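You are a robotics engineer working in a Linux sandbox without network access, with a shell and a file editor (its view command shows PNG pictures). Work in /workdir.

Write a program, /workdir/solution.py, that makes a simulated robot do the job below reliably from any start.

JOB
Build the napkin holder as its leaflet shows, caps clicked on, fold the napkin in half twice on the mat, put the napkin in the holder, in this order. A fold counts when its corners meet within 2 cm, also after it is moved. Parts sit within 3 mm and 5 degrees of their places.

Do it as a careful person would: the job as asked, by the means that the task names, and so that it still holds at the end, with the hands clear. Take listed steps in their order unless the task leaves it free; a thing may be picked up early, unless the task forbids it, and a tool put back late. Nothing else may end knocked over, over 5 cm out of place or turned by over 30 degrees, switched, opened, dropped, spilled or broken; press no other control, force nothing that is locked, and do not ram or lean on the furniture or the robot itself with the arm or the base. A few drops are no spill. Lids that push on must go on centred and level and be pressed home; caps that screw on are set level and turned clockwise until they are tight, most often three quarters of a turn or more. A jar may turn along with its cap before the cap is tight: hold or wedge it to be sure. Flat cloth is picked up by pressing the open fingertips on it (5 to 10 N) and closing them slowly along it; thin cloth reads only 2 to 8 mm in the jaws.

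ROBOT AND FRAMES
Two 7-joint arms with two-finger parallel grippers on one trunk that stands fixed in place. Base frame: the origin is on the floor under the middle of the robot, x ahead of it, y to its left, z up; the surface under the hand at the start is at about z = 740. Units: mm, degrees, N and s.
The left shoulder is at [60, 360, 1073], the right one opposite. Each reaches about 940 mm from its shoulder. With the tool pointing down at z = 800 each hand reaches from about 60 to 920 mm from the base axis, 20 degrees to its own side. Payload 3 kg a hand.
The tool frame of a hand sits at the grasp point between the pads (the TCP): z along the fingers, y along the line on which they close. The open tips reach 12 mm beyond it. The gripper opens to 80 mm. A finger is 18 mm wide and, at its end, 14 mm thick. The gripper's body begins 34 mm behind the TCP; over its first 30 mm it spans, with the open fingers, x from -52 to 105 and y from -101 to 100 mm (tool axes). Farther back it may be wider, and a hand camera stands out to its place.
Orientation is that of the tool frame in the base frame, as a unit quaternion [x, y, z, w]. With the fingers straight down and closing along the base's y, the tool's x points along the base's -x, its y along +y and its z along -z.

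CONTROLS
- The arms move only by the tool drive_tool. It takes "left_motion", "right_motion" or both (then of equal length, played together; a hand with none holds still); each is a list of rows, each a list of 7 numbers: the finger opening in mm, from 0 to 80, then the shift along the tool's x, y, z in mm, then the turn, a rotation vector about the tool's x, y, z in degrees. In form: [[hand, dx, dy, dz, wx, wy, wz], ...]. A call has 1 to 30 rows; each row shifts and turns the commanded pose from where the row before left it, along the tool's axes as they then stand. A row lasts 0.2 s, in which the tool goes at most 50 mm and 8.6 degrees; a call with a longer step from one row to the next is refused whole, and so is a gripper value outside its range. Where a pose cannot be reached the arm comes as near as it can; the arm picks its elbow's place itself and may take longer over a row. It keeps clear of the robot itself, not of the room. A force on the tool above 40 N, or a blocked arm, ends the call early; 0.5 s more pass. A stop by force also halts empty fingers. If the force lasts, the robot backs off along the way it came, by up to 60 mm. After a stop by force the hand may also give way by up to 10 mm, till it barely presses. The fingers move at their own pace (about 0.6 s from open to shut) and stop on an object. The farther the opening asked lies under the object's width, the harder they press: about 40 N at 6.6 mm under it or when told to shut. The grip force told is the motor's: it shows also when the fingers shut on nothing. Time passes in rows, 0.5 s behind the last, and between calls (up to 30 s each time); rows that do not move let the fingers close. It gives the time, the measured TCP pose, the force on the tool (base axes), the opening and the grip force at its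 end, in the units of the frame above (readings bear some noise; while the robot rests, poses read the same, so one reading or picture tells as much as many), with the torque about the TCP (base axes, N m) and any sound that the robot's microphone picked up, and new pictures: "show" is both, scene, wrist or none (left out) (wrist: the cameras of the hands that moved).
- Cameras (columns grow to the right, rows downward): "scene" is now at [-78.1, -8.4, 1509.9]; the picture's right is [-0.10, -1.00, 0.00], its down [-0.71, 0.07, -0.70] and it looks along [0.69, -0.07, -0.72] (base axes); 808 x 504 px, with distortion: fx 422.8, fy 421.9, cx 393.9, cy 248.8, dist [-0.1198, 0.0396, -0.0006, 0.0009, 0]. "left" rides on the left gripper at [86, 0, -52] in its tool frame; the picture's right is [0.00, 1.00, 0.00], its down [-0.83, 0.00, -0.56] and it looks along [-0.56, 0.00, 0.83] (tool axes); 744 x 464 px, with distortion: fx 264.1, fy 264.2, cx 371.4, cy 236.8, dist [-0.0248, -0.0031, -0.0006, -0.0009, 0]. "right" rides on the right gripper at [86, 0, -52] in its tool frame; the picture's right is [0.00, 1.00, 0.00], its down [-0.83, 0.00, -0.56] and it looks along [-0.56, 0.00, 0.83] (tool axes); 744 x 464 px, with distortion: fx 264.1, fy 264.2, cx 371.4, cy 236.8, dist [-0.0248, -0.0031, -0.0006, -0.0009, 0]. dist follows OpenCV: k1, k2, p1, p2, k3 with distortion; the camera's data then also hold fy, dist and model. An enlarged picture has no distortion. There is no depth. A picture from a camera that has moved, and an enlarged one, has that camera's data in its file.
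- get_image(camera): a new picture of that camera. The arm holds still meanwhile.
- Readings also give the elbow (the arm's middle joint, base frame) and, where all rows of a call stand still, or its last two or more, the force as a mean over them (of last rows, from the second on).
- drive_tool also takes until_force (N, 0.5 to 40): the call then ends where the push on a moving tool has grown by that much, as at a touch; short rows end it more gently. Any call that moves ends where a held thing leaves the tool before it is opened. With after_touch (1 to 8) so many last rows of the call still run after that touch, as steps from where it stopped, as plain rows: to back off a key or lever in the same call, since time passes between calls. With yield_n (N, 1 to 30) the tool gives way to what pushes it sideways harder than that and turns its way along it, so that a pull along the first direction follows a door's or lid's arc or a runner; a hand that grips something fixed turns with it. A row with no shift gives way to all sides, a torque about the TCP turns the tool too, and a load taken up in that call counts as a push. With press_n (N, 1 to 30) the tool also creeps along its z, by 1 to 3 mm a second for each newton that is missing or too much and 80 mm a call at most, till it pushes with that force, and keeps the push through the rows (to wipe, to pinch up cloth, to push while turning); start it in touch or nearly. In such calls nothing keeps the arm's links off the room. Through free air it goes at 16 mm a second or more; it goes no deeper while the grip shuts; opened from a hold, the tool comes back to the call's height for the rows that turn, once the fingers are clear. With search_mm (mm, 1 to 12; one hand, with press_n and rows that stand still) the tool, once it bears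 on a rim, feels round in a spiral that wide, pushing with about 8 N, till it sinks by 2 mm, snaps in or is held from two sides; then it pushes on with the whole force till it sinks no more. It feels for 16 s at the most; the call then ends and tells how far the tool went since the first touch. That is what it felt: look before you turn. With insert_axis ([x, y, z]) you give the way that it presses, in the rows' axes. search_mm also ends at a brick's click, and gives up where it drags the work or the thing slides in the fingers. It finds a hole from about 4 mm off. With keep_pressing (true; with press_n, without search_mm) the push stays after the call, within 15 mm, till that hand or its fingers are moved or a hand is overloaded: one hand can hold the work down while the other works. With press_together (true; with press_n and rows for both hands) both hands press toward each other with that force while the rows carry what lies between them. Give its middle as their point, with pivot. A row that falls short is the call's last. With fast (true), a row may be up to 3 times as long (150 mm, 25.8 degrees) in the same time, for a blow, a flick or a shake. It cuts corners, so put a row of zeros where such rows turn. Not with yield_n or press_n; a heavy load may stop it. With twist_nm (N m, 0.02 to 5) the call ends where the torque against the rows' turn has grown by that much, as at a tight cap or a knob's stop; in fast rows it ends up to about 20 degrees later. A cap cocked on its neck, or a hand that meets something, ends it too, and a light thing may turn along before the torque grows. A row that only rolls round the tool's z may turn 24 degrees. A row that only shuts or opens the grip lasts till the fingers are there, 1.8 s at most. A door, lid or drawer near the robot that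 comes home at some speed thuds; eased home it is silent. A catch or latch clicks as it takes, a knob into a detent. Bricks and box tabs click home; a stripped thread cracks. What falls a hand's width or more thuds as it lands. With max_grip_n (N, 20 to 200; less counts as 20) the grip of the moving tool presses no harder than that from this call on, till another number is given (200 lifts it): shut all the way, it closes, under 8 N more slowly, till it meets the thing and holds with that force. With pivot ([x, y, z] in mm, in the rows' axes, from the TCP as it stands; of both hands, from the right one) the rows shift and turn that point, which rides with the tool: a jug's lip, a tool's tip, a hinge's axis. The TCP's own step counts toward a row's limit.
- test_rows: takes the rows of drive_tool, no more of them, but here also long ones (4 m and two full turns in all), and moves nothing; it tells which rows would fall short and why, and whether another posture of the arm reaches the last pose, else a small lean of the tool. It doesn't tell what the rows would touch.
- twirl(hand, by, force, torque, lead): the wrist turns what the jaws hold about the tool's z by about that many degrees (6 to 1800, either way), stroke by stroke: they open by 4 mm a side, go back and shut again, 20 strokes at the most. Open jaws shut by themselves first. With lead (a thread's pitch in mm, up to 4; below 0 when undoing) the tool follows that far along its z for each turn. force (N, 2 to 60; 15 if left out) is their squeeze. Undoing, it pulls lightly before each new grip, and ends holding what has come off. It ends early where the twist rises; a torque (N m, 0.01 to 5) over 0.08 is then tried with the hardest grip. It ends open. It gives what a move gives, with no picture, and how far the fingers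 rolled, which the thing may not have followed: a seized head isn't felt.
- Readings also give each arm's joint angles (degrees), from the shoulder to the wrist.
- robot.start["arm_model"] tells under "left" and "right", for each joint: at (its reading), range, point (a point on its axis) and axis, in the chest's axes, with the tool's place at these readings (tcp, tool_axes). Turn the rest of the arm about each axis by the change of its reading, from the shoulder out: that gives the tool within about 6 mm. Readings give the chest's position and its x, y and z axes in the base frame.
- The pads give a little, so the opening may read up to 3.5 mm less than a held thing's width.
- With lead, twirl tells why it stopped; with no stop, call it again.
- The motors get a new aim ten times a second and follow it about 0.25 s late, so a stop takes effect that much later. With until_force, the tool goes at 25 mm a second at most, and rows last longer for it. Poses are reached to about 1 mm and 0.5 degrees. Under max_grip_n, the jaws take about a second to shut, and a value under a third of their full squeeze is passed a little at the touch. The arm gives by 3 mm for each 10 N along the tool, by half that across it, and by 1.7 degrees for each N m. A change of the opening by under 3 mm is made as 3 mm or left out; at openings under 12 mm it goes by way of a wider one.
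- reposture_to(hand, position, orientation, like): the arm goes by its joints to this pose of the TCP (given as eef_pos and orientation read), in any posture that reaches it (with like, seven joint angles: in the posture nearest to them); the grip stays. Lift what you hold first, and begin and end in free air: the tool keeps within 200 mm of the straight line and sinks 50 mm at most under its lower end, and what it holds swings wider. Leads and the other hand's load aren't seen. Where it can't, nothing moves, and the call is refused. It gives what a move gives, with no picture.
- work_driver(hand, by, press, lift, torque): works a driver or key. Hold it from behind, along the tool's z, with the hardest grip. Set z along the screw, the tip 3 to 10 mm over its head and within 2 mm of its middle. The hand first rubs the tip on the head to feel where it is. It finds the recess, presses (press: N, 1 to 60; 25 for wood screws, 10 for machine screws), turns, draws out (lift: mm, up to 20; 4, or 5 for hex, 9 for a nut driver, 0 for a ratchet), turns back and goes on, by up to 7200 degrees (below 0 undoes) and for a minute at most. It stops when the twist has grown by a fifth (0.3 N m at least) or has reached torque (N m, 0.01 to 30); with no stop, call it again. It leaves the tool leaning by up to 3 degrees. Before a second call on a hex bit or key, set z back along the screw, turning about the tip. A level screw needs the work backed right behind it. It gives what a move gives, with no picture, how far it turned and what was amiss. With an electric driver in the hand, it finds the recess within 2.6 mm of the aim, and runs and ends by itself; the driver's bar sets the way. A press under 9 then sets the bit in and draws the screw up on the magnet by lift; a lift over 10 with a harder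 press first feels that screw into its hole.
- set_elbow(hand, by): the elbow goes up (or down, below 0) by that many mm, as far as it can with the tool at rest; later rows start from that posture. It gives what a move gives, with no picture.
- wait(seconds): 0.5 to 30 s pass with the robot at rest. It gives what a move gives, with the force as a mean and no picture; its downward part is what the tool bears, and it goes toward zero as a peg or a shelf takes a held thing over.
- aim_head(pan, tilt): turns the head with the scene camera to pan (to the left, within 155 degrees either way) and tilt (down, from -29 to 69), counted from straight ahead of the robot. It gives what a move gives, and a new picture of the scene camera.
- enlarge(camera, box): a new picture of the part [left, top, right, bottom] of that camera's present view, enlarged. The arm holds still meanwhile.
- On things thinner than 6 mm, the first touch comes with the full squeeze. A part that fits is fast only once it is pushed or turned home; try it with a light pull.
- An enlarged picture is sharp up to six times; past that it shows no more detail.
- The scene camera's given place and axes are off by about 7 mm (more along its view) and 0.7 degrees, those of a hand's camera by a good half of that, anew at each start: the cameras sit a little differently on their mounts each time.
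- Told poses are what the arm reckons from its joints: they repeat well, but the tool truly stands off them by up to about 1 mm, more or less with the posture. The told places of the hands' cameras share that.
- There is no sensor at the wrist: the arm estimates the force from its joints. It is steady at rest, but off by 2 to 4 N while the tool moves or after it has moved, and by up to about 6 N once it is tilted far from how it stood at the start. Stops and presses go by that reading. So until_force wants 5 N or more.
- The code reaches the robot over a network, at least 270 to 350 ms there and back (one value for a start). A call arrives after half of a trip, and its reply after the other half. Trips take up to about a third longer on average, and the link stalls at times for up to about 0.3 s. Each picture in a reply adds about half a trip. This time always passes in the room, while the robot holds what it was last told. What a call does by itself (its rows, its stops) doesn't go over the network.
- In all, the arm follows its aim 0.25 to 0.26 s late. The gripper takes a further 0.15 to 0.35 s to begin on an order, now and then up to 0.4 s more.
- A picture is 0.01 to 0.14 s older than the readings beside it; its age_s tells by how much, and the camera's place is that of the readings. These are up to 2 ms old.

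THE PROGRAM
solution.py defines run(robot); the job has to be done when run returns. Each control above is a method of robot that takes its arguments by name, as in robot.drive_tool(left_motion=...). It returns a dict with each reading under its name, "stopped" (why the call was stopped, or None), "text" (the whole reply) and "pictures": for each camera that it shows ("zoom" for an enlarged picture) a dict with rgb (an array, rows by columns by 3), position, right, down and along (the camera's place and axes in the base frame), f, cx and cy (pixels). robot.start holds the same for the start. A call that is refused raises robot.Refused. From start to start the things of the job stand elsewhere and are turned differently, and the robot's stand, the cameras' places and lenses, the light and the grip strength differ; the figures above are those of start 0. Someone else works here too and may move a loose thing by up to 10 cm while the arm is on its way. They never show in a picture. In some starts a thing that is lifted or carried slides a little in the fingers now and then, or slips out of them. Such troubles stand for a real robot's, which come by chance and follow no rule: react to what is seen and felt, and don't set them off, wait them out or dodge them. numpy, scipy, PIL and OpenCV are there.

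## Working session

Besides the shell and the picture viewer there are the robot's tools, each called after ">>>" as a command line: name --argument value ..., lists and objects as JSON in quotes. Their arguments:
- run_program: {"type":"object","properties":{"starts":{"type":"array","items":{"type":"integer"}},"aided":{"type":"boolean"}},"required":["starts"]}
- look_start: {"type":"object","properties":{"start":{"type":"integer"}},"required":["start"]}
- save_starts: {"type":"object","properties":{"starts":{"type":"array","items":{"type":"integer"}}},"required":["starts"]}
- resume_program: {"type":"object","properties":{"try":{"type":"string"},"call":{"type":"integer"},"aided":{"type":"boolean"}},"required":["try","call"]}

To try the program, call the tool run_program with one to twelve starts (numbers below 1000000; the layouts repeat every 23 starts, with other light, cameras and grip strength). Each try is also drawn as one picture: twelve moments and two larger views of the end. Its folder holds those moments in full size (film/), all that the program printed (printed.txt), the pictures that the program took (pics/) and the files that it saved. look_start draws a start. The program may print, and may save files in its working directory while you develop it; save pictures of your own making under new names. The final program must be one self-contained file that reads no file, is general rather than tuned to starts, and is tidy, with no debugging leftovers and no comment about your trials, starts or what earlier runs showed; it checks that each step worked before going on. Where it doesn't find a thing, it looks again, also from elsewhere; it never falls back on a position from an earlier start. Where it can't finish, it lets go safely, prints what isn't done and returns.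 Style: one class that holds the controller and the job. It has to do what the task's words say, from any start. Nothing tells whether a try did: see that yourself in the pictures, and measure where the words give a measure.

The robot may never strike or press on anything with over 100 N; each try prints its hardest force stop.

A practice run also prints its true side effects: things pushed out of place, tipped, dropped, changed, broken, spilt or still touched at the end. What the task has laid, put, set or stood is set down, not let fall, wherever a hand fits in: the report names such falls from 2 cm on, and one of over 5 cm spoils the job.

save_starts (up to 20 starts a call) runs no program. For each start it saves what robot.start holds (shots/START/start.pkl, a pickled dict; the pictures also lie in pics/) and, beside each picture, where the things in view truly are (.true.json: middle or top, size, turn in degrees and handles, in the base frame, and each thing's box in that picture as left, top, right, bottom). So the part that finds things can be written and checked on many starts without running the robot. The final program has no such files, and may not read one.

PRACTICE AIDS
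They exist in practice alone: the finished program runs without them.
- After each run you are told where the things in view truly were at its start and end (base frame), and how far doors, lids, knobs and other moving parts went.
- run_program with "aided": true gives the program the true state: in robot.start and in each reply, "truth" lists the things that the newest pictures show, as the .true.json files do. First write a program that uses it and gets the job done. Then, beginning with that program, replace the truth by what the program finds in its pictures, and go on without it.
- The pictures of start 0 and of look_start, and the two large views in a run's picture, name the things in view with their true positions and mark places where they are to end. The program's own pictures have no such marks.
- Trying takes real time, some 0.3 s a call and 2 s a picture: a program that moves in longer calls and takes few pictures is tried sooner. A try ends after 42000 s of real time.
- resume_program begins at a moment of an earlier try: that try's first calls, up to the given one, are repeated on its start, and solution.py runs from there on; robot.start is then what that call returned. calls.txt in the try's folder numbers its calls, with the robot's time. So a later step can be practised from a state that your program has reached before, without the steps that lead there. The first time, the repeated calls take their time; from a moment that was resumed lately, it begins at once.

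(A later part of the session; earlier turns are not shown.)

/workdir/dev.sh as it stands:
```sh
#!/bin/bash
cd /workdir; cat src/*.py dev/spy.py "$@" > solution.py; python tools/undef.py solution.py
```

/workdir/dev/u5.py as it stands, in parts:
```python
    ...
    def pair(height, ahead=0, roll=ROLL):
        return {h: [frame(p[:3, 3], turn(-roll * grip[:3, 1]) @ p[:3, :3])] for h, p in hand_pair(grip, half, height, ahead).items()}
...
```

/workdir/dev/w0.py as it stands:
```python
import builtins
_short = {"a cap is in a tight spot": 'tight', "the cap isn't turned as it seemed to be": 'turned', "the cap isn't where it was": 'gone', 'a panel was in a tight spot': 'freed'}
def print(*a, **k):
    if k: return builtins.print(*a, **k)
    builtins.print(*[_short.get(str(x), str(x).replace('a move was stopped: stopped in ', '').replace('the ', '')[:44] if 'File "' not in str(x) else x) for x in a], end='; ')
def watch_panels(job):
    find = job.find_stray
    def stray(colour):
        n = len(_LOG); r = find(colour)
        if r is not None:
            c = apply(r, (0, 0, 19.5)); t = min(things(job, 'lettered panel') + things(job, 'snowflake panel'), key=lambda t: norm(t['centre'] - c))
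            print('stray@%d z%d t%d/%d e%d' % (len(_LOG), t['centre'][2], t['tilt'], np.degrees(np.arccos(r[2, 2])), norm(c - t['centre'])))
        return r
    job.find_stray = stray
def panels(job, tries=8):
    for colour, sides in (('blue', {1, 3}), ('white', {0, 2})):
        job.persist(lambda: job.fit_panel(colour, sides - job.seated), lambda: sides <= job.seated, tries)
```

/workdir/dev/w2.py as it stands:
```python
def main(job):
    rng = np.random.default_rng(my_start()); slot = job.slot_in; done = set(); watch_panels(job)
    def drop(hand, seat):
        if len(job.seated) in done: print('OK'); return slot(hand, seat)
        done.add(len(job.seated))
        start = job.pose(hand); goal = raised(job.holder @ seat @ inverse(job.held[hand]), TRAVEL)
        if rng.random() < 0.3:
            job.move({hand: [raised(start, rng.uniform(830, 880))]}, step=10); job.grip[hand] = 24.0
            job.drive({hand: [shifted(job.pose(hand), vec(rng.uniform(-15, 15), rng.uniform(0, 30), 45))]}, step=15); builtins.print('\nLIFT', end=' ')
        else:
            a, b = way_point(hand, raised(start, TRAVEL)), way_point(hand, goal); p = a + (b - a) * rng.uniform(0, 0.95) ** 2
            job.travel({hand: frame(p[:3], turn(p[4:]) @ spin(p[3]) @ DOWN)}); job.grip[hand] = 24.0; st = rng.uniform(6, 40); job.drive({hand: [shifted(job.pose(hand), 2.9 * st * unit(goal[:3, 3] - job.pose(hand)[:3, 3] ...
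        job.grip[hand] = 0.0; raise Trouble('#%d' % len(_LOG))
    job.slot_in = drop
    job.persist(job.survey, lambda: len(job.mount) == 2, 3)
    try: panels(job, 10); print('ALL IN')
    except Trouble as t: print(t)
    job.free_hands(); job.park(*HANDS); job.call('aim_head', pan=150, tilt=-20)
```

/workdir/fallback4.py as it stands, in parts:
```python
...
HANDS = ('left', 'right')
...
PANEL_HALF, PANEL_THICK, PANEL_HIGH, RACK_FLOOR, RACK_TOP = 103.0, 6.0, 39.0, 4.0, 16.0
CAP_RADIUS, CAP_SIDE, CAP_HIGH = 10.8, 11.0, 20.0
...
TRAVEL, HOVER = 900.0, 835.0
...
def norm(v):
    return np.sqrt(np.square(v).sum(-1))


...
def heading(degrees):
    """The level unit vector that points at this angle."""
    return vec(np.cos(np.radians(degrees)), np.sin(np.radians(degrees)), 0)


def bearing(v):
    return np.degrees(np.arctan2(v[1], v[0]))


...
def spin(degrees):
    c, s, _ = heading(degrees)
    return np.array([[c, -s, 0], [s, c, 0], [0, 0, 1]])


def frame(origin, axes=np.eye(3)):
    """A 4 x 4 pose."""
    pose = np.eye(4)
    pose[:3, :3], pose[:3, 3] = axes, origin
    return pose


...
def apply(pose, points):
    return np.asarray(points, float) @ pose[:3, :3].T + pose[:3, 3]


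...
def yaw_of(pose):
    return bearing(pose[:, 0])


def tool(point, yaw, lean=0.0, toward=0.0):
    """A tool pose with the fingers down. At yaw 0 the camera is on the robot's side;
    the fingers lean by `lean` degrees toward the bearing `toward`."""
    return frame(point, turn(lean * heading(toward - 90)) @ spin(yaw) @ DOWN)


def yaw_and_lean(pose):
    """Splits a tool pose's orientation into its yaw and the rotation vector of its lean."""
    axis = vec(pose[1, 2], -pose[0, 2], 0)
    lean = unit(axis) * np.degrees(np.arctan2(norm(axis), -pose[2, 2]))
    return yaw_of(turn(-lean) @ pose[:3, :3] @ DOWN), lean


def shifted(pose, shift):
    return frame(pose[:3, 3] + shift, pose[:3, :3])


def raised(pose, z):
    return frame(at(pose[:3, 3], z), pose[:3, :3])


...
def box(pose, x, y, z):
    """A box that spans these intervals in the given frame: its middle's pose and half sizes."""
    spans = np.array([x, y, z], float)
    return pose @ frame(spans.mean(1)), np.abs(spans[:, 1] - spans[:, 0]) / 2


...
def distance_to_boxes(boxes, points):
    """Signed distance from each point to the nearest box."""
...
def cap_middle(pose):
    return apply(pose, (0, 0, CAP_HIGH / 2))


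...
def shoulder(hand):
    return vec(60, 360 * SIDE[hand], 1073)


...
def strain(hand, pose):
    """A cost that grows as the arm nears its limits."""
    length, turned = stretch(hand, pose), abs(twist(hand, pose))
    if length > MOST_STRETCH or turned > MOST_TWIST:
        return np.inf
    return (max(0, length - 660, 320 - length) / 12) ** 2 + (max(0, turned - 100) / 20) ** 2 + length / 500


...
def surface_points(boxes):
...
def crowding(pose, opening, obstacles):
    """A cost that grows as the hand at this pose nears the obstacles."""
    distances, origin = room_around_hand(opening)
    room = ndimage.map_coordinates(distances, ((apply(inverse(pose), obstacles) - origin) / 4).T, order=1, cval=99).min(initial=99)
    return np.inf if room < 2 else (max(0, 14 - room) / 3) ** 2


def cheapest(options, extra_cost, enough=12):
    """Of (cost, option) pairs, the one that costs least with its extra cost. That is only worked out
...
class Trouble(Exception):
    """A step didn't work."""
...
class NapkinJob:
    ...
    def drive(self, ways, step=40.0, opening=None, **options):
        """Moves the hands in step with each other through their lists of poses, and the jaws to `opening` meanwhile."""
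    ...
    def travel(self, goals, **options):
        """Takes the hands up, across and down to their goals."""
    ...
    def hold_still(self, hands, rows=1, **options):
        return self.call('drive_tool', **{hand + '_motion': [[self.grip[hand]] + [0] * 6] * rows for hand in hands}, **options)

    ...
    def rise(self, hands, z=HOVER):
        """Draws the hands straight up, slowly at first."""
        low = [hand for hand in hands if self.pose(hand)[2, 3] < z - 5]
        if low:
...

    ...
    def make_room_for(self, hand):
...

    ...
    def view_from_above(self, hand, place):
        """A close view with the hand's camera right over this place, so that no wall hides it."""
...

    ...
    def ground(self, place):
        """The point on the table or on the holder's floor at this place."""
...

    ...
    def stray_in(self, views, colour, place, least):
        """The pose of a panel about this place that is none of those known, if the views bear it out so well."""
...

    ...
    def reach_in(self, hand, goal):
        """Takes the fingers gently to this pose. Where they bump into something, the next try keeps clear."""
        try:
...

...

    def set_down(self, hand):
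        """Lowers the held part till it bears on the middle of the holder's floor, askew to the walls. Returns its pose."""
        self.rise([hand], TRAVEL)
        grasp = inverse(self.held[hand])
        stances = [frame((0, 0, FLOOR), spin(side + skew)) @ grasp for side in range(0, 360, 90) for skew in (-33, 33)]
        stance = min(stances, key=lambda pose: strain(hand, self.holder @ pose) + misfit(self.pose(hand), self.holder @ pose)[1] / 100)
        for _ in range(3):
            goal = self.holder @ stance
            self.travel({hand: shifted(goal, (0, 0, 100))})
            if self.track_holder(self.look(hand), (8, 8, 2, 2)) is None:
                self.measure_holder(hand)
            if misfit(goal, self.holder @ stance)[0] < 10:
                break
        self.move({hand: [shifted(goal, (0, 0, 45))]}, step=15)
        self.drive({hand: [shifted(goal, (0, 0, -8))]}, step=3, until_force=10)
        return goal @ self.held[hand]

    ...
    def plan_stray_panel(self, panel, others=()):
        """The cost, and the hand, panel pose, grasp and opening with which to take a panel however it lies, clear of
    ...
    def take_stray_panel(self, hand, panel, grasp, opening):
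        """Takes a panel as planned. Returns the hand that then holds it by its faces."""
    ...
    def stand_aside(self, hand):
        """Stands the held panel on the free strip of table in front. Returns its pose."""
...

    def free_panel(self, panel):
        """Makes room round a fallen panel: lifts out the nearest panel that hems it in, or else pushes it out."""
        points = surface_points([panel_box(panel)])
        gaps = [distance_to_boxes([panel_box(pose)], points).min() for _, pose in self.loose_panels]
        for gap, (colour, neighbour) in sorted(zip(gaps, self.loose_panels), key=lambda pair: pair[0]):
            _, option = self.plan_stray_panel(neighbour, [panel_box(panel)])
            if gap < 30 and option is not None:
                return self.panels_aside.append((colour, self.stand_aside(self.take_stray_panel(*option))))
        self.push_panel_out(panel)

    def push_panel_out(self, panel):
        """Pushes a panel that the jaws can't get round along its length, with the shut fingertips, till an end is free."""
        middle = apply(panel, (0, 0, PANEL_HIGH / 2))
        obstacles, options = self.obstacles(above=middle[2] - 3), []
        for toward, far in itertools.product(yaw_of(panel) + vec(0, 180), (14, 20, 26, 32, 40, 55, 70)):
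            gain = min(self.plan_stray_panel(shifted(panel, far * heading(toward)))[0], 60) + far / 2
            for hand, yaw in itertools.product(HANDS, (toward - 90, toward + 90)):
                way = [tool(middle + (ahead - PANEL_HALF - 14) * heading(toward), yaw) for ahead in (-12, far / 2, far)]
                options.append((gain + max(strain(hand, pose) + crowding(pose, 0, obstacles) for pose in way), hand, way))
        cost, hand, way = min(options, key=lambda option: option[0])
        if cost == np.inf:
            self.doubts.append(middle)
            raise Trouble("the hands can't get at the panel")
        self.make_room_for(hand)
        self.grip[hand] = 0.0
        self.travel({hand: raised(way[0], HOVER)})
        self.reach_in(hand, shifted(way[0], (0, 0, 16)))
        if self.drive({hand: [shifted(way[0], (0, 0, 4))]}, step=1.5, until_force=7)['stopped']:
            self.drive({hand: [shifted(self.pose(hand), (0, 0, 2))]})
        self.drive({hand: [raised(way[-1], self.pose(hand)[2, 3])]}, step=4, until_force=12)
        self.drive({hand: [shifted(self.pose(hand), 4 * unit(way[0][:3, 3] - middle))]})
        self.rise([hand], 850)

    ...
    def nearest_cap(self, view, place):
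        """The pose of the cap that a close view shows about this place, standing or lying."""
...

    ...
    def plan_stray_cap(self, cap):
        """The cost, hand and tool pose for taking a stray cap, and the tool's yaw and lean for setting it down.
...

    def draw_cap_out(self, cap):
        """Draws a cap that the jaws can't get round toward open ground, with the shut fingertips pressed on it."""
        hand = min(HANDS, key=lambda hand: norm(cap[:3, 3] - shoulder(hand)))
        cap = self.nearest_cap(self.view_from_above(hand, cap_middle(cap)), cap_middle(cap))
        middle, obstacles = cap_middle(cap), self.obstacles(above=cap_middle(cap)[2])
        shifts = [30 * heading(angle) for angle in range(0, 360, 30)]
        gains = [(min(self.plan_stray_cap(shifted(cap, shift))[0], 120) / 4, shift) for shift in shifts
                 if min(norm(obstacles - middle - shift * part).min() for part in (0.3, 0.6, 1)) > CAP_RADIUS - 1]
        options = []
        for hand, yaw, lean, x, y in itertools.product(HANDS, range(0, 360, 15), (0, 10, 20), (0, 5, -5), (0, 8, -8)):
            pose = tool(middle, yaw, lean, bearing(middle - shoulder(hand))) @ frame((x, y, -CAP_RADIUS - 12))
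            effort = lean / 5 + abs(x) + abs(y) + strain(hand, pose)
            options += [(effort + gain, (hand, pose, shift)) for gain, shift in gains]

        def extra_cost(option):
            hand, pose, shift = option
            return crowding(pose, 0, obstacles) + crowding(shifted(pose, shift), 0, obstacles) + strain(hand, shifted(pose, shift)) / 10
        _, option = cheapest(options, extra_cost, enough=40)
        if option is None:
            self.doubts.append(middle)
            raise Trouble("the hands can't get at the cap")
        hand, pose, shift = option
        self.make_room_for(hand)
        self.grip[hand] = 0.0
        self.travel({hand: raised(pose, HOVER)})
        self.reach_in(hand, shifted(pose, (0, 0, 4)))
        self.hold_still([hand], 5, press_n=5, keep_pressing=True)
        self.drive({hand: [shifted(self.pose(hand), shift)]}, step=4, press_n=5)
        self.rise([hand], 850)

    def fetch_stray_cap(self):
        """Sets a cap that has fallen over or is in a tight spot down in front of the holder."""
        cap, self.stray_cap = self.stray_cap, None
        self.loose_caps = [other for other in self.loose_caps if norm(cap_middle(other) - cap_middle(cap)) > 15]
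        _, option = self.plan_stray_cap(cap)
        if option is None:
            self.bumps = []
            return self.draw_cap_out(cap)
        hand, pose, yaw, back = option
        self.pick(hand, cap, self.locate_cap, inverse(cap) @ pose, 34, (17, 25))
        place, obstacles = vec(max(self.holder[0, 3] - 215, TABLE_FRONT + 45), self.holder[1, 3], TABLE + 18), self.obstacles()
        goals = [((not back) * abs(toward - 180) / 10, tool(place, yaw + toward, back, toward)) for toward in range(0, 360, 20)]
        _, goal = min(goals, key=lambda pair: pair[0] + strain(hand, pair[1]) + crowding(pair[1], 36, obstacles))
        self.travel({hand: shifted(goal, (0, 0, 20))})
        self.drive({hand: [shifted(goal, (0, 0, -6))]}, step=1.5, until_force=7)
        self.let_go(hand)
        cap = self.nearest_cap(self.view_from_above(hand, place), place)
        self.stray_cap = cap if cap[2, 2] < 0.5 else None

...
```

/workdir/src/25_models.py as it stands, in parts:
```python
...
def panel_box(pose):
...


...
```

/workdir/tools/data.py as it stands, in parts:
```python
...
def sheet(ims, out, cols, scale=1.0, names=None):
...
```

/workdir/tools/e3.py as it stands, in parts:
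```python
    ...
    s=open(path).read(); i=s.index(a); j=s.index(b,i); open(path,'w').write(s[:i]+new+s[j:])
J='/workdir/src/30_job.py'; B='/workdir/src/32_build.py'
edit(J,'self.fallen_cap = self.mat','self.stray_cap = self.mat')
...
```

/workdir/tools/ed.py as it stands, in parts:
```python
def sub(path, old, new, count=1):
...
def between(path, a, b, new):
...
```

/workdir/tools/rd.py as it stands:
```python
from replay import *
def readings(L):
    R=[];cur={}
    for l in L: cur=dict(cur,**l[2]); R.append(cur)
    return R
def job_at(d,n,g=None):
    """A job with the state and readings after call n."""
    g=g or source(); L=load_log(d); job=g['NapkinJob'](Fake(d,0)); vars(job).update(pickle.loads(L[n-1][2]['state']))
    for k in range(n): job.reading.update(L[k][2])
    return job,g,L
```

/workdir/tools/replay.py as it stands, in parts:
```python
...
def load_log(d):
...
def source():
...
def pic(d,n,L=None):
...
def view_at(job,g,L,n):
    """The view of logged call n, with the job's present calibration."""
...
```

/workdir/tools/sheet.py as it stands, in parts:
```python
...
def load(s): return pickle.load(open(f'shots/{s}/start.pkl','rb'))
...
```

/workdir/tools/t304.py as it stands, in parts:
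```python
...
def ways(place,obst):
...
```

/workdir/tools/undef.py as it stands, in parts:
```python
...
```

View /workdir/runs/279_start549/film.png

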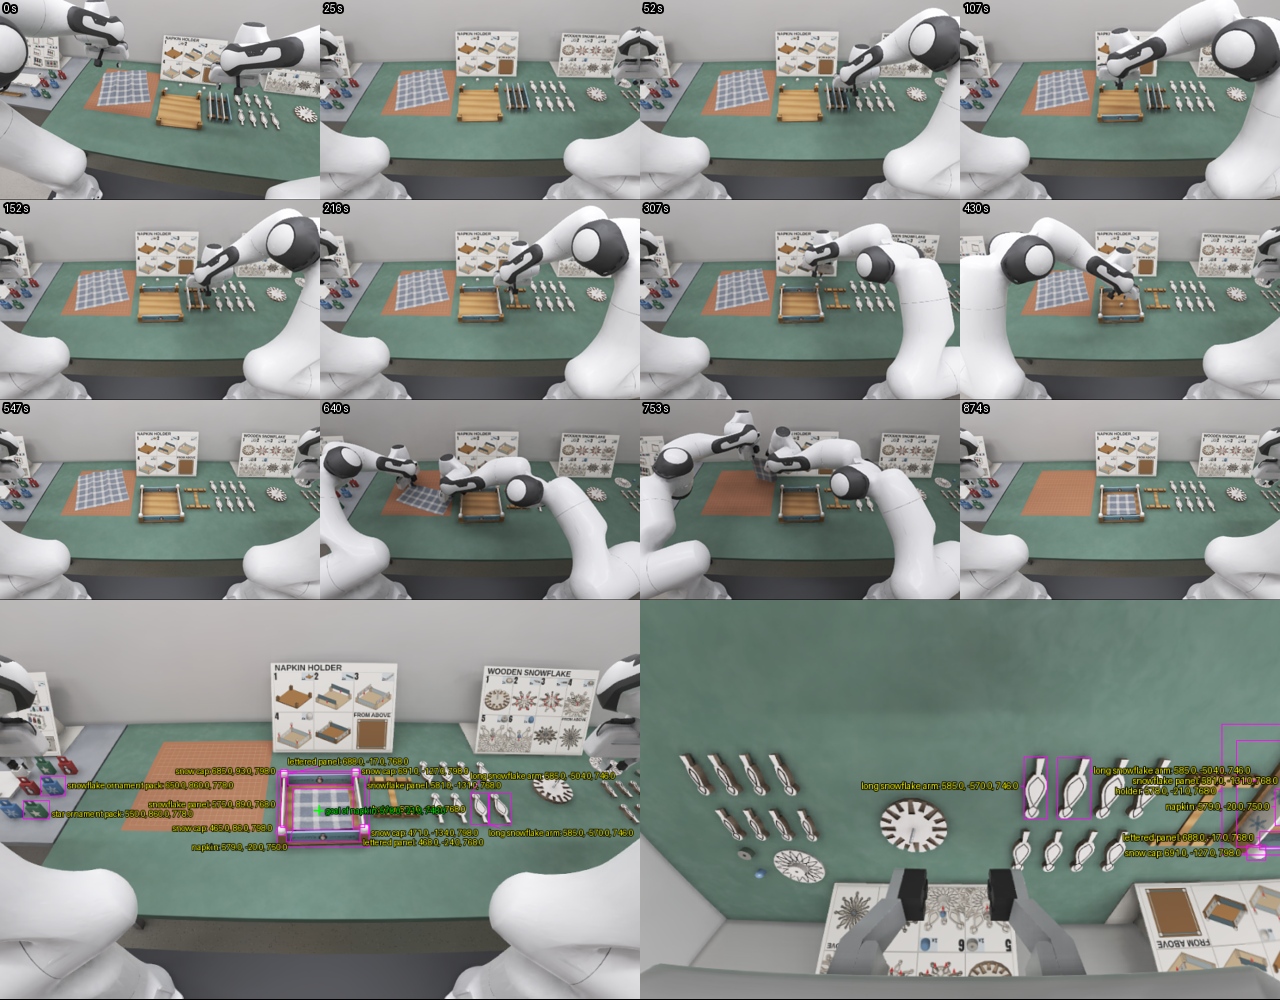

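```bash
cd /workdir && ls runs/279_start549 runs/279_start549/film; ls tools; cat runs/279_start555/printed.txt; grep -n -i -E "stop|left the" runs/279_start549/calls.txt | head -20; head -5 runs/279_start549/calls.txt
```

```text
runs/279_start549:
calls.txt
film
film.png
pics
printed.txt
solution.py

runs/279_start549/film:
00_0s.png
01_25s.png
02_52s.png
03_107s.png
04_152s.png
05_216s.png
06_307s.png
07_430s.png
08_547s.png
09_640s.png
10_753s.png
11_874s.png
allv.py
cam.py
capchk.pkl
caps.py
colors.py
cp2.py
data.py
e.py
e1.py
e2.py
e3.py
ed.py
en.py
eo.py
events.py
ex.py
ex2.py
f2.py
fc.py
flat.pkl
fz.py
grid.py
gw.py
hist.py
hv.py
hv2.py
lay.py
lc.py
lt.py
mounts.pkl
naps.py
napv.py
np.py
off.py
pl.py
plan.py
pp.py
rd.py
replay.py
ro.py
ro2.py
ro3.py
sc.py
sheet.py
shots.py
st.py
st1.py
st2.py
sum.py
summ.sh
t1.py
t10.py
t11.py
t12.py
t13.py
t14.py
t15.py
t16.py
t2.py
t20.py
t21.py
t22.py
t23.py
t24.py
t25.py
t26.py
t27.py
t28.py
t29.py
t3.py
t30.py
t304.py
t31.py
t32.py
t33.py
t34.py
t35.py
t36.py
t37.py
t38.py
t39.py
t4.py
t40.py
t41.py
t42.py
t43.py
t44.py
t45.py
t46.py
t47.py
t48.py
t49.py
t5.py
t50.py
t51.py
t52.py
t6.py
t7.py
t8.py
t9.py
th.py
tilt.py
touch.py
ts.py
ts2.py
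ts3.py
ts4.py
ts5.py
undef.py
vis.py
ww.py
zm.py
zs.py
zz.py
the jaws missed the part
the part can't be lined up with the holder
Done.
1 3.7 s drive_tool
2 5.5 s reposture_to
3 9.0 s drive_tool
4 10.7 s reposture_to
5 12.1 s aim_head
```

```bash
cd /workdir && for s in 1010 1013 1017 1018; do echo "== $s"; cat runs/278_start$s/printed.txt | cut -c1-700; echo; done; grep -n -i "force" runs/278_start1016/spy.txt | grep -i -v until_force | head -5 | cut -c1-400; cat tools/replay.py | head -70
```

```text
== 1010

LIFT #29; stray@65 z762 t77/92 e5; freed; stray@109 z759 t90/89 e0; freed; stray@151 z759 t90/89 e1; freed; stray@193 z759 t90/89 e1; freed; stray@235 z759 t90/89 e1; freed; stray@277 z759 t90/89 e1; freed; stray@319 z759 t90/89 e1; freed; stray@363 z759 t90/89 e1; row 7 (left hand): held thing left tool; com; stray@415 z751 t90/89 e0; row 4 (right hand): held thing left tool; co; a step failed again and again; calls 448 time 984; 

== 1013

CARRY #30; hands can't get at panel; row 3 (right hand): force on tool changed by; row 3 (right hand): force on tool changed by; row 6 (right hand): force on tool changed by; row 6 (right hand): force on tool changed by; row 5 (right hand): force on tool changed by; row 6 (right hand): force on tool changed by; row 6 (right hand): force on tool changed by; row 3 (right hand): force on tool changed by; a step failed again and again; calls 695 time 1775; 

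== 1017

CARRY #30; stray@66 z768 t0/0 e1; OK; 
CARRY #93; stray@135 z749 t85/85 e0; OK; OK; 
CARRY #203; row 5 (right hand): force on tool changed by; OK; 
LIFT #266; hands can't get at panel; stray@317 z757 t35/35 e2; freed; stray@359 z743 t90/88 e2; hands can't get at panel; stray@394 z743 t90/88 e2; hands can't get at panel; stray@429 z743 t90/88 e2; hands can't get at panel; stray@464 z743 t90/88 e2; hands can't get at panel; a step failed again and again; calls 466 time 988; 

== 1018

CARRY #30; stray@66 z743 t90/89 e1; OK; 
CARRY #117; stray@158 z743 t90/90 e0; freed; stray@207 z743 t90/89 e0; hands can't get at panel; stray@248 z743 t90/89 e0; hands can't get at panel; stray@289 z743 t90/89 e0; hands can't get at panel; stray@330 z743 t90/89 e0; hands can't get at panel; stray@371 z743 t90/89 e0; hands can't get at panel; stray@412 z743 t90/89 e0; hands can't get at panel; a step failed again and again; calls 414 time 881; 

277:#242 take>set_grip  r [657.4, -245.6, 772.8] w16.5 F[0, 2, -3] STOP stopped in row 1 (right hand): the force on the tool passed its limit at 40 N (the readings are from after the stop); the commanded pose is now the measured one
"""Replays a logged run through the present src; stops at call `upto`. Use: job, g = replay(dir, upto)"""
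import sys, glob, pickle, os, numpy as np, cv2
sys.path.insert(0,'/workdir/tools')
from data import sheet
from PIL import Image
def rundir(s):
    s=str(s); return s if '/' in s else sorted(glob.glob(f'/workdir/runs/*_start{s}'))[-1]
def load_log(d):
    d=rundir(d); L=pickle.load(open(d+'/log.pkl','rb'))
    files=[f for f in sorted(glob.glob(d+'/pics/*.png'), key=lambda f:(int(os.path.basename(f).split('_')[0]),f)) if not os.path.basename(f).startswith('000')]
    i=max(0,len(files)-sum(len(l[2]['cams']) for l in L))
    for name,k,r,st in L:
        for c in sorted(r['cams']):
            r['cams'][c]['file']=files[i] if i<len(files) else None; i+=1
    return L
class Done(BaseException): pass
class Fake:
    class Refused(Exception): pass
    def __init__(s,d,upto):
        s.L=load_log(d); s.i=0; s.upto=upto or len(s.L); s.start=pickle.load(open(rundir(d)+'/start.pkl','rb'))
    def __getattr__(s,name):
        def f(**k):
            if s.i>=s.upto: s.next=(name,k); raise Done()
            n,kk,r,st=s.L[s.i]
            if n!=name: print('diverged at',s.i+1,n,name); raise Done()
            s.i+=1; r=dict(r); r['pictures']={c:dict(p,rgb=np.array(Image.open(p['file']).convert('RGB'))) for c,p in r['cams'].items()}
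            return r
        return f
def source():
    g={}; exec(compile(''.join(open(f).read() for f in sorted(glob.glob('/workdir/src/*.py'))),'src','exec'),g); return g
def replay(d,upto=None,g=None):
    g=g or source(); job=g['NapkinJob'](Fake(d,upto)); look=job.look; job.seen=[]
    def keep(c): v=look(c); job.seen=job.seen[-3:]+[v]; return v
    job.look=keep
    try: job.run()
    except Done: pass
    return job,g
def pic(d,n,L=None):
    L=L or load_log(d)
    while not L[n-1][2]['cams']: n-=1
    return np.array(Image.open(list(L[n-1][2]['cams'].values())[0]['file']).convert('RGB'))
def truth(r,name): return [t for t in r.get('truth') or [] if t['name']==name and 'centre' in t]
def show(d,ns,cols=2,scale=1.0,crop=None):
    L=load_log(d); ims=[pic(d,n,L) for n in ns]
    if crop: ims=[i[crop[1]:crop[3],crop[0]:crop[2]] for i in ims]
    sheet(ims,'/workdir/v/a.png',cols,scale,list(ns))
def view_at(job,g,L,n):
    """The view of logged call n, with the job's present calibration."""
    class R:
        def get_image(s,camera): return {'pictures':{camera:dict(L[n-1][2]['cams'][camera],rgb=pic(None,n,L))}}
    for k in range(n): job.reading.update(L[k][2])
    keep=job.robot; job.robot=R(); v=g['NapkinJob'].look(job,L[n-1][1]['camera']); job.robot=keep; return v
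def draw(g,v,outline,pose,scale=2,img=None,col=(255,0,0)):
    if img is None:
        img=v['rgb'].copy(); img[v['covered']>0.5]=img[v['covered']>0.5]*0.7+np.array([0,0,70]); img=cv2.resize(img,None,fx=scale,fy=scale,interpolation=cv2.INTER_CUBIC)
    pts,pix,_,_,_=g['edge_profiles'](v,outline,g['inverse'](v['camera'])@pose,2)
    for u in pix: cv2.circle(img,tuple(np.round(((u+0.5)*scale-0.5)*16).astype(int)),14,col,-1,cv2.LINE_AA,4)
    return img
np.set_printoptions(precision=2,suppress=True,linewidth=220)
```

```bash
cd /workdir/tools && cat > t53.py <<'E'
from rd import *
ims=[]
for d,n in (('278_start1010',151),('278_start1013',66),('278_start1017',359),('278_start1018',207)):
    L=load_log('/workdir/runs/'+d); ims.append(pic(None,n,L))
    r=next(L[k][2] for k in range(n-1,0,-1) if L[k][2].get('truth'))
    print(d,[(t['name'][:4],np.round(t['centre']).tolist(),round(t.get('turn',0)),round(t.get('tilt',0))) for t in r['truth'] if 'centre' in t and ('panel' in t['name'] or t['name']=='holder')])
sheet(ims,'/workdir/v/a.png',2,1.0,['1010','1013','1017','1018'])
E
python t53.py; sed -n 268,282p ../runs/278_start1016/spy.txt | cut -c1-200; grep -n "def hand_boxes" -A32 ../src/25_models.py
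```

```text
278_start1010 [('hold', [543.0, -66.0, 768.0], 0, 0), ('snow', [566.0, -261.0, 764.0], 0, 0), ('lett', [591.0, -312.0, 759.0], 0, 90), ('snow', [360.0, -65.0, 760.0], 0, 0), ('lett', [571.0, -369.0, 764.0], 0, 0), ('pane', [569.0, -315.0, 748.0], 0, 0)]
278_start1013 [('hold', [623.0, 6.0, 768.0], 0, 0), ('snow', [590.0, -192.0, 764.0], 0, 0), ('lett', [586.0, -228.0, 764.0], 0, 0), ('snow', [582.0, -263.0, 764.0], 0, 0), ('lett', [571.0, -250.0, 776.0], 0, 0), ('pane', [584.0, -246.0, 748.0], 0, 0)]
278_start1017 [('hold', [641.0, -109.0, 768.0], 0, 0), ('snow', [640.0, -255.0, 743.0], 0, 90), ('lett', [750.0, -97.0, 768.0], 0, 0), ('snow', [653.0, -218.0, 768.0], 0, 0), ('lett', [531.0, -121.0, 768.0], 0, 0), ('pane', [648.0, -350.0, 748.0], 0, 0)]
278_start1018 [('hold', [618.0, -97.0, 768.0], 0, 0), ('snow', [360.0, -97.0, 760.0], 0, 0), ('lett', [510.0, -118.0, 768.0], 0, 0), ('snow', [650.0, -363.0, 764.0], 0, 0), ('lett', [693.0, -247.0, 743.0], 0, 90), ('pane', [648.0, -346.0, 748.0], 0, 0)]
#233 views>travel  r [556.5, -184.7, 953.7] w0.0 F[2, 1, 1]
#234 views_round>views camera=right
#235 views>travel  r [560.4, -230.1, 955.5] w0.0 F[1, 1, 0]
#236 views_round>views camera=right
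#237 views>travel  r [600.0, -208.5, 955.3] w0.0 F[0, 1, -1]
#238 views_round>views camera=right
#239 take_stray_panel>travel  r [658.6, -233.0, 842.0] w53.9 F[0, 1, 0]
#240 take_stray_panel>reach_in until_force=9 r [656.1, -245.6, 778.7] w53.9 F[1, 0, -2]
#241 stand_up>take_stray_panel until_force=7 r [657.4, -246.4, 772.7] w53.9 F[2, 1, 1] STOP stopped in row 6 (right hand): the force on the tool changed by as much as was asked; the commanded pose now
#242 take>set_grip  r [657.4, -245.6, 772.8] w16.5 F[0, 2, -3] STOP stopped in row 1 (right hand): the force on the tool passed its limit at 40 N (the readings are from after the stop); the commanded 
#243 take_stray_panel>rise  r [657.5, -246.4, 898.8] w0.0 F[0, 0, 0]
#243    TROUBLE the fallen panel is askew in the fingers
#244 panels>free_hands  r [656.9, -246.2, 899.5] w0.0 F[1, 1, 0]
#245 views>travel  r [506.5, -70.3, 929.9] w0.0 F[1, 1, -1]
#246 measure_holder>views camera=right
11:def hand_boxes(opening):
12-    """Fingers, body, camera and wrist in the tool's frame."""
13-    origin = np.eye(4)
14-    camera = frame((90, 0, -63), turn((0, -34, 0)))
15-    return finger_boxes(opening) + [
16-        box(origin, (-22, 22), (-101, 101), (-60, -34)), box(origin, (-32, 32), (-104, 104), (-100, -60)),
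17-        box(origin, (-52, 0), (-18, 18), (-80, -41)), box(camera, (-15, 15), (-22, 22), (-14, 14)),
18-        box(origin, (0, 85), (-15, 15), (-95, -62)), box(origin, (-46, 46), (-46, 46), (-260, -100))]
19-
20-
21-def grown(boxes, margin):
22-    return [(middle, half + margin) for middle, half in boxes]
23-
24-
25-ENDS = (np.eye(4), frame((0, 0, 0), spin(180)))
26-BODY_CORNERS = np.array([(x, y, -34) for x in (22, -22) for y in (101, -101)] + [(105, y, -43) for y in (22, -22)])
27-PANEL_CORNERS = np.array(list(itertools.product((1, -1), repeat=3))) * (PANEL_HALF, PANEL_THICK / 2, PANEL_HIGH / 2)
28-
29-
30-def post_frame(corner):
31-    """A post's place on the holder, with x and y pointing outward."""
32-    return frame((0, 0, 0), spin(90 * corner)) @ frame((POST_AT, POST_AT, 0))
33-
34-
35-def slot_frame(side):
36-    """Where a seated panel stands on the holder, with x along it."""
37-    return frame((0, 0, 0), spin(90 * side)) @ frame((POST_AT, 0, FLOOR), spin(90))
38-
39-
40-def prism_edges(pose, corners, bottom, top):
41-    ring = list(zip(corners, corners[1:] + corners[:1]))
42-    edges = [((*a, z), (*b, z)) for a, b in ring for z in (bottom, top)] + [((*a, bottom), (*a, top)) for a in corners]
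43-    return [apply(pose, edge) for edge in edges]
```

View /workdir/v/a.png

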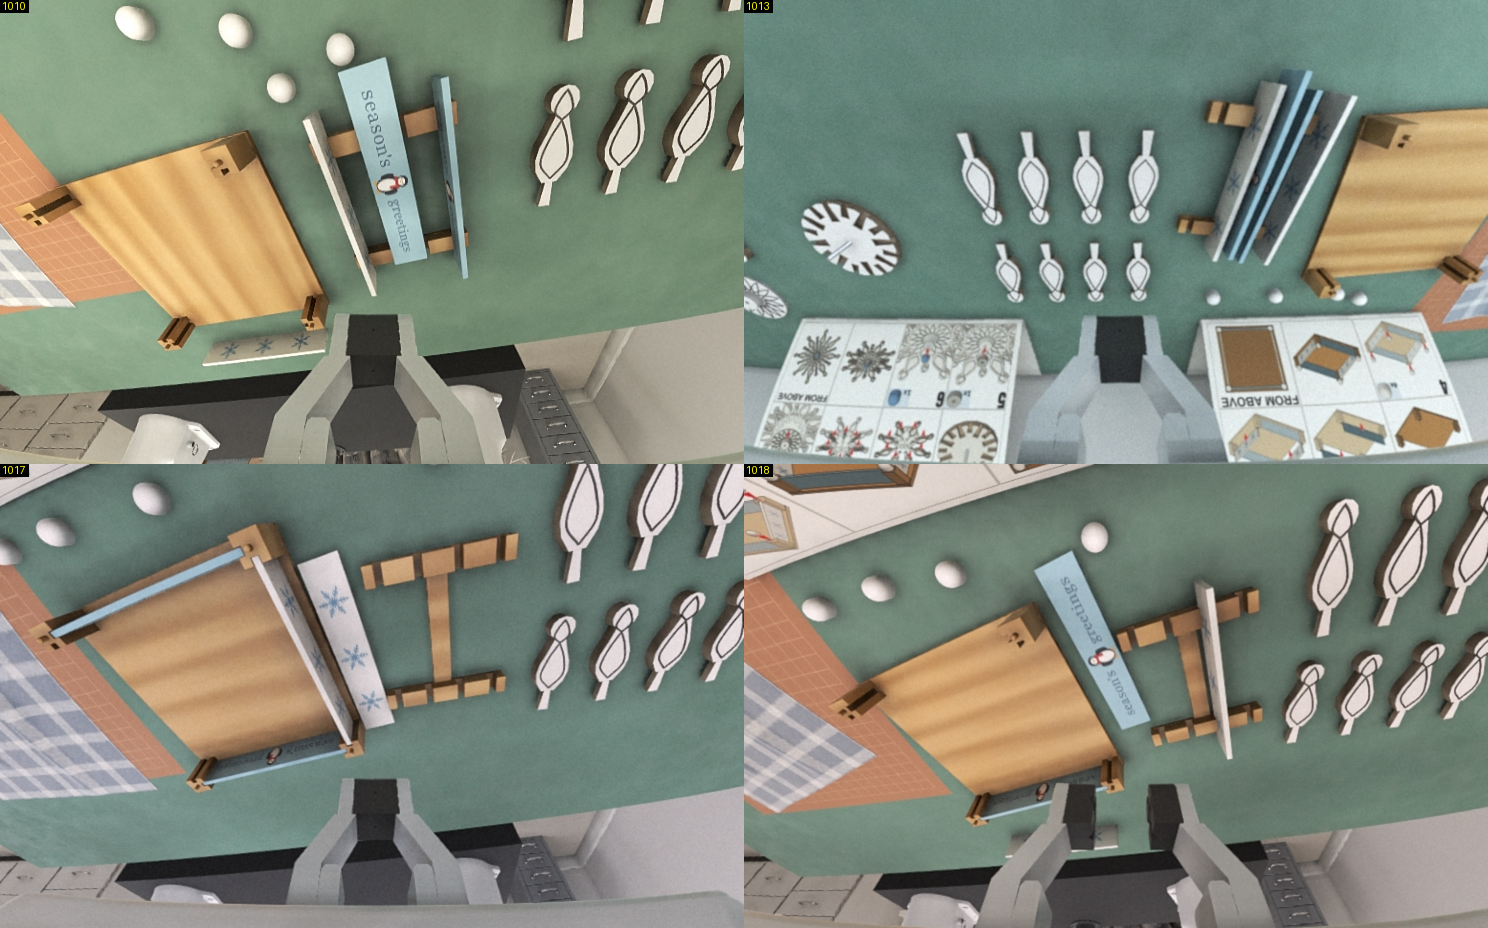

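```bash
cd /workdir/tools && cat > t54.py <<'E'
from rd import *
import time
g=source(); globals().update({k:v for k,v in g.items() if not k.startswith('__') and k not in globals()})
for d,n,col in (('278_start1010',109,'blue'),('278_start1010',151,'blue'),('278_start1010',193,'blue'),('278_start1010',235,'blue'),('278_start1017',359,'white'),('278_start1018',158,'blue'),('278_start1018',207,'blue')):
    job,g,L=job_at('/workdir/runs/'+d,n,g)
    ns=[k for k in range(n,n-8,-1) if L[k-1][0]=='get_image'][:3][::-1]
    views=[view_at(job,g,L,k) for k in ns]
    r=L[ns[-1]-1][2]; t=max([t for t in r['truth'] if 'centre' in t and t['name'].endswith('panel')],key=lambda t:t['tilt'])
    p=job.stray_in(views,col,np.array(t['centre']),0.6)
    pts=surface_points([panel_box(p)])
    print(d,n,apply(p,(0,0,19.5)),yaw_of(p),'plan',job.plan_stray_panel(p)[0],'bumps',len(job.bumps))
    print('   loose',[(c,np.round(q[:2,3]).tolist(),round(distance_to_boxes([panel_box(q)],pts).min())) for c,q in job.loose_panels])
    pickle.dump((p,),open(f'/tmp/p_{d}_{n}.pkl','wb'))
E
python t54.py; sed -n 1,10p ../src/25_models.py
```

```text
278_start1010 109 [ 559.94 -313.5   759.85] -177.2038348821072 plan inf bumps 0
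   loose [('white', [360.0, -65.0], 161), ('blue', [563.0, -369.0], 33), ('white', [558.0, -260.0], 31)]
278_start1010 151 [ 591.53 -311.52  760.02] -177.09787915041932 plan inf bumps 0
   loose [('white', [360.0, -65.0], 180), ('white', [566.0, -260.0], 31), ('blue', [571.0, -369.0], 33)]
278_start1010 193 [ 604.74 -311.19  760.3 ] -177.07934894502336 plan inf bumps 0
   loose [('white', [360.0, -65.0], 189), ('blue', [585.0, -368.0], 33), ('white', [579.0, -260.0], 30)]
278_start1010 235 [ 644.61 -308.56  760.04] -176.65667478176852 plan inf bumps 0
   loose [('white', [360.0, -65.0], 218), ('white', [619.0, -257.0], 30), ('blue', [624.0, -366.0], 33)]
278_start1017 359 [ 639.07 -255.5   744.74] -173.90899768845807 plan inf bumps 0
   loose []
278_start1018 158 [ 693.69 -247.13  743.07] -167.6011957455433 plan inf bumps 0
   loose [('white', [641.0, -292.0], 6), ('white', [651.0, -363.0], 78)]
278_start1018 207 [ 693.59 -247.11  743.08] -167.57258853774968 plan inf bumps 0
   loose [('white', [360.0, -97.0], 231), ('white', [651.0, -363.0], 78)]


# ---------------------------------------------------------------- shapes

def finger_boxes(opening):
    gap = opening / 2
    return [box(np.eye(4), x, (side * gap, side * (gap + thick)), z) for side in (1, -1)
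            for x, thick, z in (((-9, 9), 14, (2, 12)), ((-10, 10), 20, (-13, 2)), ((-11, 11), 26, (-34, -13)))]
```

```bash
cd /workdir/tools && cat ed.py && cat > e4.py <<'E'
from ed import *
between('32_build', "    def free_panel(self, panel):", "    def push_panel_out(self, panel):", '''    def free_panel(self, panel):
        """Makes room round a fallen panel: lifts out the nearest panel that hems it in, or else moves it along."""
        points = surface_points([panel_box(panel)])
        gaps = [distance_to_boxes([panel_box(pose)], points).min() for _, pose in self.loose_panels]
        for gap, (colour, neighbour) in sorted(zip(gaps, self.loose_panels), key=lambda pair: pair[0]):
            _, option = self.plan_stray_panel(neighbour, [panel_box(panel)])
            if gap < 45 and option is not None:
                return self.panels_aside.append((colour, self.stand_aside(self.take_stray_panel(*option))))
        middle, obstacles = points.mean(0), self.obstacles()
        if middle[2] > self.ground(middle)[2] + PANEL_THICK:
            return self.push_panel_out(panel)
        place, gains = frame(middle, spin(yaw_of(panel))), []
        for x, y in [(0, 30), (0, -30)] + [(x, 0) for x in range(-210, 211, 60)]:
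            swept = box(place, (min(x, 0) - PANEL_HALF + 14, max(x, 0) + PANEL_HALF - 14), sorted((0, y)), (0, 0))
            if distance_to_boxes([swept], obstacles).min() > 12:
                shift = place[:3, :3] @ (x, y, 0)
                gains.append((min(self.plan_stray_panel(shifted(panel, shift))[0], 120) / 4 + abs(x) / 60, shift))
        self.draw_out(place, PANEL_THICK / 2, gains)

''')
between('32_build', "    def draw_cap_out(self, cap):", "    def fetch_stray_cap(self):", '''    def draw_cap_out(self, cap):
        """Moves a cap that the jaws can't get round toward open ground."""
        hand = min(HANDS, key=lambda hand: norm(cap[:3, 3] - shoulder(hand)))
        cap = self.nearest_cap(self.view_from_above(hand, cap_middle(cap)), cap_middle(cap))
        middle, obstacles = cap_middle(cap), self.obstacles(above=cap_middle(cap)[2])
        shifts = [30 * heading(angle) for angle in range(0, 360, 30)]
        gains = [(min(self.plan_stray_cap(shifted(cap, shift))[0], 120) / 4, shift) for shift in shifts
                 if min(norm(obstacles - middle - shift * part).min() for part in (0.3, 0.6, 1)) > CAP_RADIUS - 1]
        self.draw_out(frame(middle), CAP_RADIUS, gains)

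''')
sub('30_job', "    def set_down(self, hand):", '''    def draw_out(self, place, radius, gains):
        """Presses the shut fingertips on a part that reaches so far above this frame in its middle,
        and draws it by one of the shifts in these (cost, shift) pairs."""
        middle, obstacles, options = place[:3, 3], self.obstacles(above=place[2, 3]), []
        for hand, yaw, lean, x, y in itertools.product(HANDS, range(0, 360, 15), (0, 10, 20), (0, 5, -5), (0, 8, -8)):
            pose = tool(middle, yaw_of(place) + yaw, lean, bearing(middle - shoulder(hand))) @ frame((x, y, -radius - 12))
            effort = lean / 5 + abs(x) + abs(y) + strain(hand, pose) + crowding(pose, 0, obstacles)
            options += [(effort + gain, (hand, pose, shift)) for gain, shift in gains]

        def extra_cost(option):
            hand, pose, shift = option
            return max(crowding(later, 0, obstacles) + strain(hand, later) / 10 for later in (shifted(pose, shift / 2), shifted(pose, shift)))
        _, option = cheapest(options, extra_cost, enough=40)
        if option is None:
            self.doubts.append(middle)
            raise Trouble("the hands can't get at the part")
        hand, pose, shift = option
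        self.make_room_for(hand)
        self.grip[hand] = 0.0
        self.travel({hand: raised(pose, HOVER)})
        self.reach_in(hand, shifted(pose, (0, 0, 4)))
        self.hold_still([hand], 5, press_n=5, keep_pressing=True)
        self.drive({hand: [shifted(self.pose(hand), shift)]}, step=max(4, norm(shift) / 25), press_n=5)
        self.rise([hand], 850)

    def set_down(self, hand):''')
E
python e4.py && cat > t55.py <<'E'
from rd import *
import time
g=source(); globals().update({k:v for k,v in g.items() if not k.startswith('__') and k not in globals()})
class Stop(Exception): pass
for d,n in (('278_start1010',109),('278_start1017',359),('278_start1018',207)):
    job,g,L=job_at('/workdir/runs/'+d,n,g); p,=pickle.load(open(f'/tmp/p_{d}_{n}.pkl','rb'))
    log=[]
    job.make_room_for=job.rise=job.hold_still=lambda *a,**k:None
    job.travel=lambda goals,**k: print('  travel',{h:(q[:3,3],yaw_and_lean(q)) for h,q in goals.items()})
    job.reach_in=lambda h,q: print('  reach',q[:3,3])
    job.drive=lambda ways,**k: print('  drive',{h:w[-1][:3,3]-job.pose(h)[:3,3] for h,w in ways.items()},k) or {'stopped':None}
    def ts(*o): print('  lift neighbour',o[0],o[1][:3,3]); raise Stop()
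    job.take_stray_panel=ts
    do=job.draw_out
    job.draw_out=lambda pl,r,gs: (print('  gains',[(round(a),np.round(b[:2]).tolist()) for a,b in gs]),do(pl,r,gs))
    t=time.time(); print(d)
    try: job.free_panel(p)
    except (Stop,g['Trouble']) as e: print('  ',repr(e))
    print('  t',time.time()-t)
E
python t55.py; cat ../dev/w1.py; grep -n "def restore" -A14 ../dev/spy.py
```

```text
def sub(path, old, new, count=1):
    path = '/workdir/' + (path if '.' in path else 'src/%s.py' % path); s = open(path).read(); assert s.count(old) >= 1, (path, old); open(path, 'w').write(s.replace(old, new, count))
def between(path, a, b, new):
    path = '/workdir/' + (path if '.' in path else 'src/%s.py' % path); s = open(path).read(); i = s.index(a); j = s.index(b, i) if b else len(s); open(path, 'w').write(s[:i] + new + s[j:])
278_start1010
  lift neighbour right [ 557.69 -260.19  744.  ]
   Stop()
  t 0.4455287456512451
278_start1017
  gains [(5, [3.0, -30.0]), (32, [89.0, 10.0]), (30, [30.0, 3.0]), (30, [-30.0, -3.0]), (3, [-89.0, -10.0]), (4, [-149.0, -16.0]), (5, [-209.0, -22.0])]
  travel {'right': (array([ 636.5 , -255.96,  835.  ]), (np.float64(-68.90899768845807), array([ 1.78, -9.84,  0.  ])))}
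  reach [ 636.5  -255.96  763.51]
  drive {'right': array([  3.18, -29.83,   0.  ])} {'step': 4, 'press_n': 5}
  t 1.1528139114379883
278_start1018
  gains [(30, [29.0, 6.0]), (30, [-29.0, -6.0]), (32, [-88.0, -19.0]), (4, [-146.0, -32.0]), (5, [-205.0, -45.0])]
  travel {'right': (array([ 693.59, -247.11,  835.  ]), (np.float64(102.42741146225032), array([ 0., -0.,  0.])))}
  reach [ 693.59 -247.11  762.08]
  drive {'right': array([-205.08,  -45.19,    0.  ])} {'step': np.float64(8.4), 'press_n': 5}
  t 0.4270901679992676
def main(job):
    restore(job, '272_start537', 51); watch_panels(job)
    try: panels(job, 5); print('ALL IN')
    except Trouble as t: print(t)
    job.free_hands(); next(job.views('right', job.rack, heights=(1000,)))
43:def restore(job, run, call):
44-    L = _pickle.load(open('/workdir/runs/%s/log.pkl' % run, 'rb')); vars(job).update(_pickle.loads(L[call - 1][2]['state']))
45-def things(job, name): return [t for t in job.robot.truth if t['name'] == name and 'centre' in t]
46-def my_start():
47-    import os, re
48-    try: return int(re.search(r'start(\d+)', os.getcwd()).group(1))
49-    except Exception: return -1
```

```bash
cd /workdir/tools && python - <<'E'
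from ed import *
sub('32_build', "/ 4 + abs(x) / 60, shift))", "/ 4 + abs(x) / 60 + abs(y) / 2, shift))")
sub('dev/w2.py', "panels(job, 10)", "panels(job, 12)")
E
python t55.py | tail -12; cd .. && ./dev.sh dev/w0.py dev/w2.py
```

```text
278_start1017
  gains [(20, [3.0, -30.0]), (32, [89.0, 10.0]), (30, [30.0, 3.0]), (30, [-30.0, -3.0]), (3, [-89.0, -10.0]), (4, [-149.0, -16.0]), (5, [-209.0, -22.0])]
  travel {'right': (array([ 638.29, -260.63,  835.  ]), (np.float64(-68.90899768845807), array([ 1.78, -9.84,  0.  ])))}
  reach [ 638.29 -260.63  763.68]
  drive {'right': array([-89.49,  -9.55,   0.  ])} {'step': 4, 'press_n': 5}
  t 1.103248119354248
278_start1018
  gains [(30, [29.0, 6.0]), (30, [-29.0, -6.0]), (32, [-88.0, -19.0]), (4, [-146.0, -32.0]), (5, [-205.0, -45.0])]
  travel {'right': (array([ 693.59, -247.11,  835.  ]), (np.float64(102.42741146225032), array([ 0., -0.,  0.])))}
  reach [ 693.59 -247.11  762.08]
  drive {'right': array([-205.08,  -45.19,    0.  ])} {'step': np.float64(8.4), 'press_n': 5}
  t 0.4417726993560791
```

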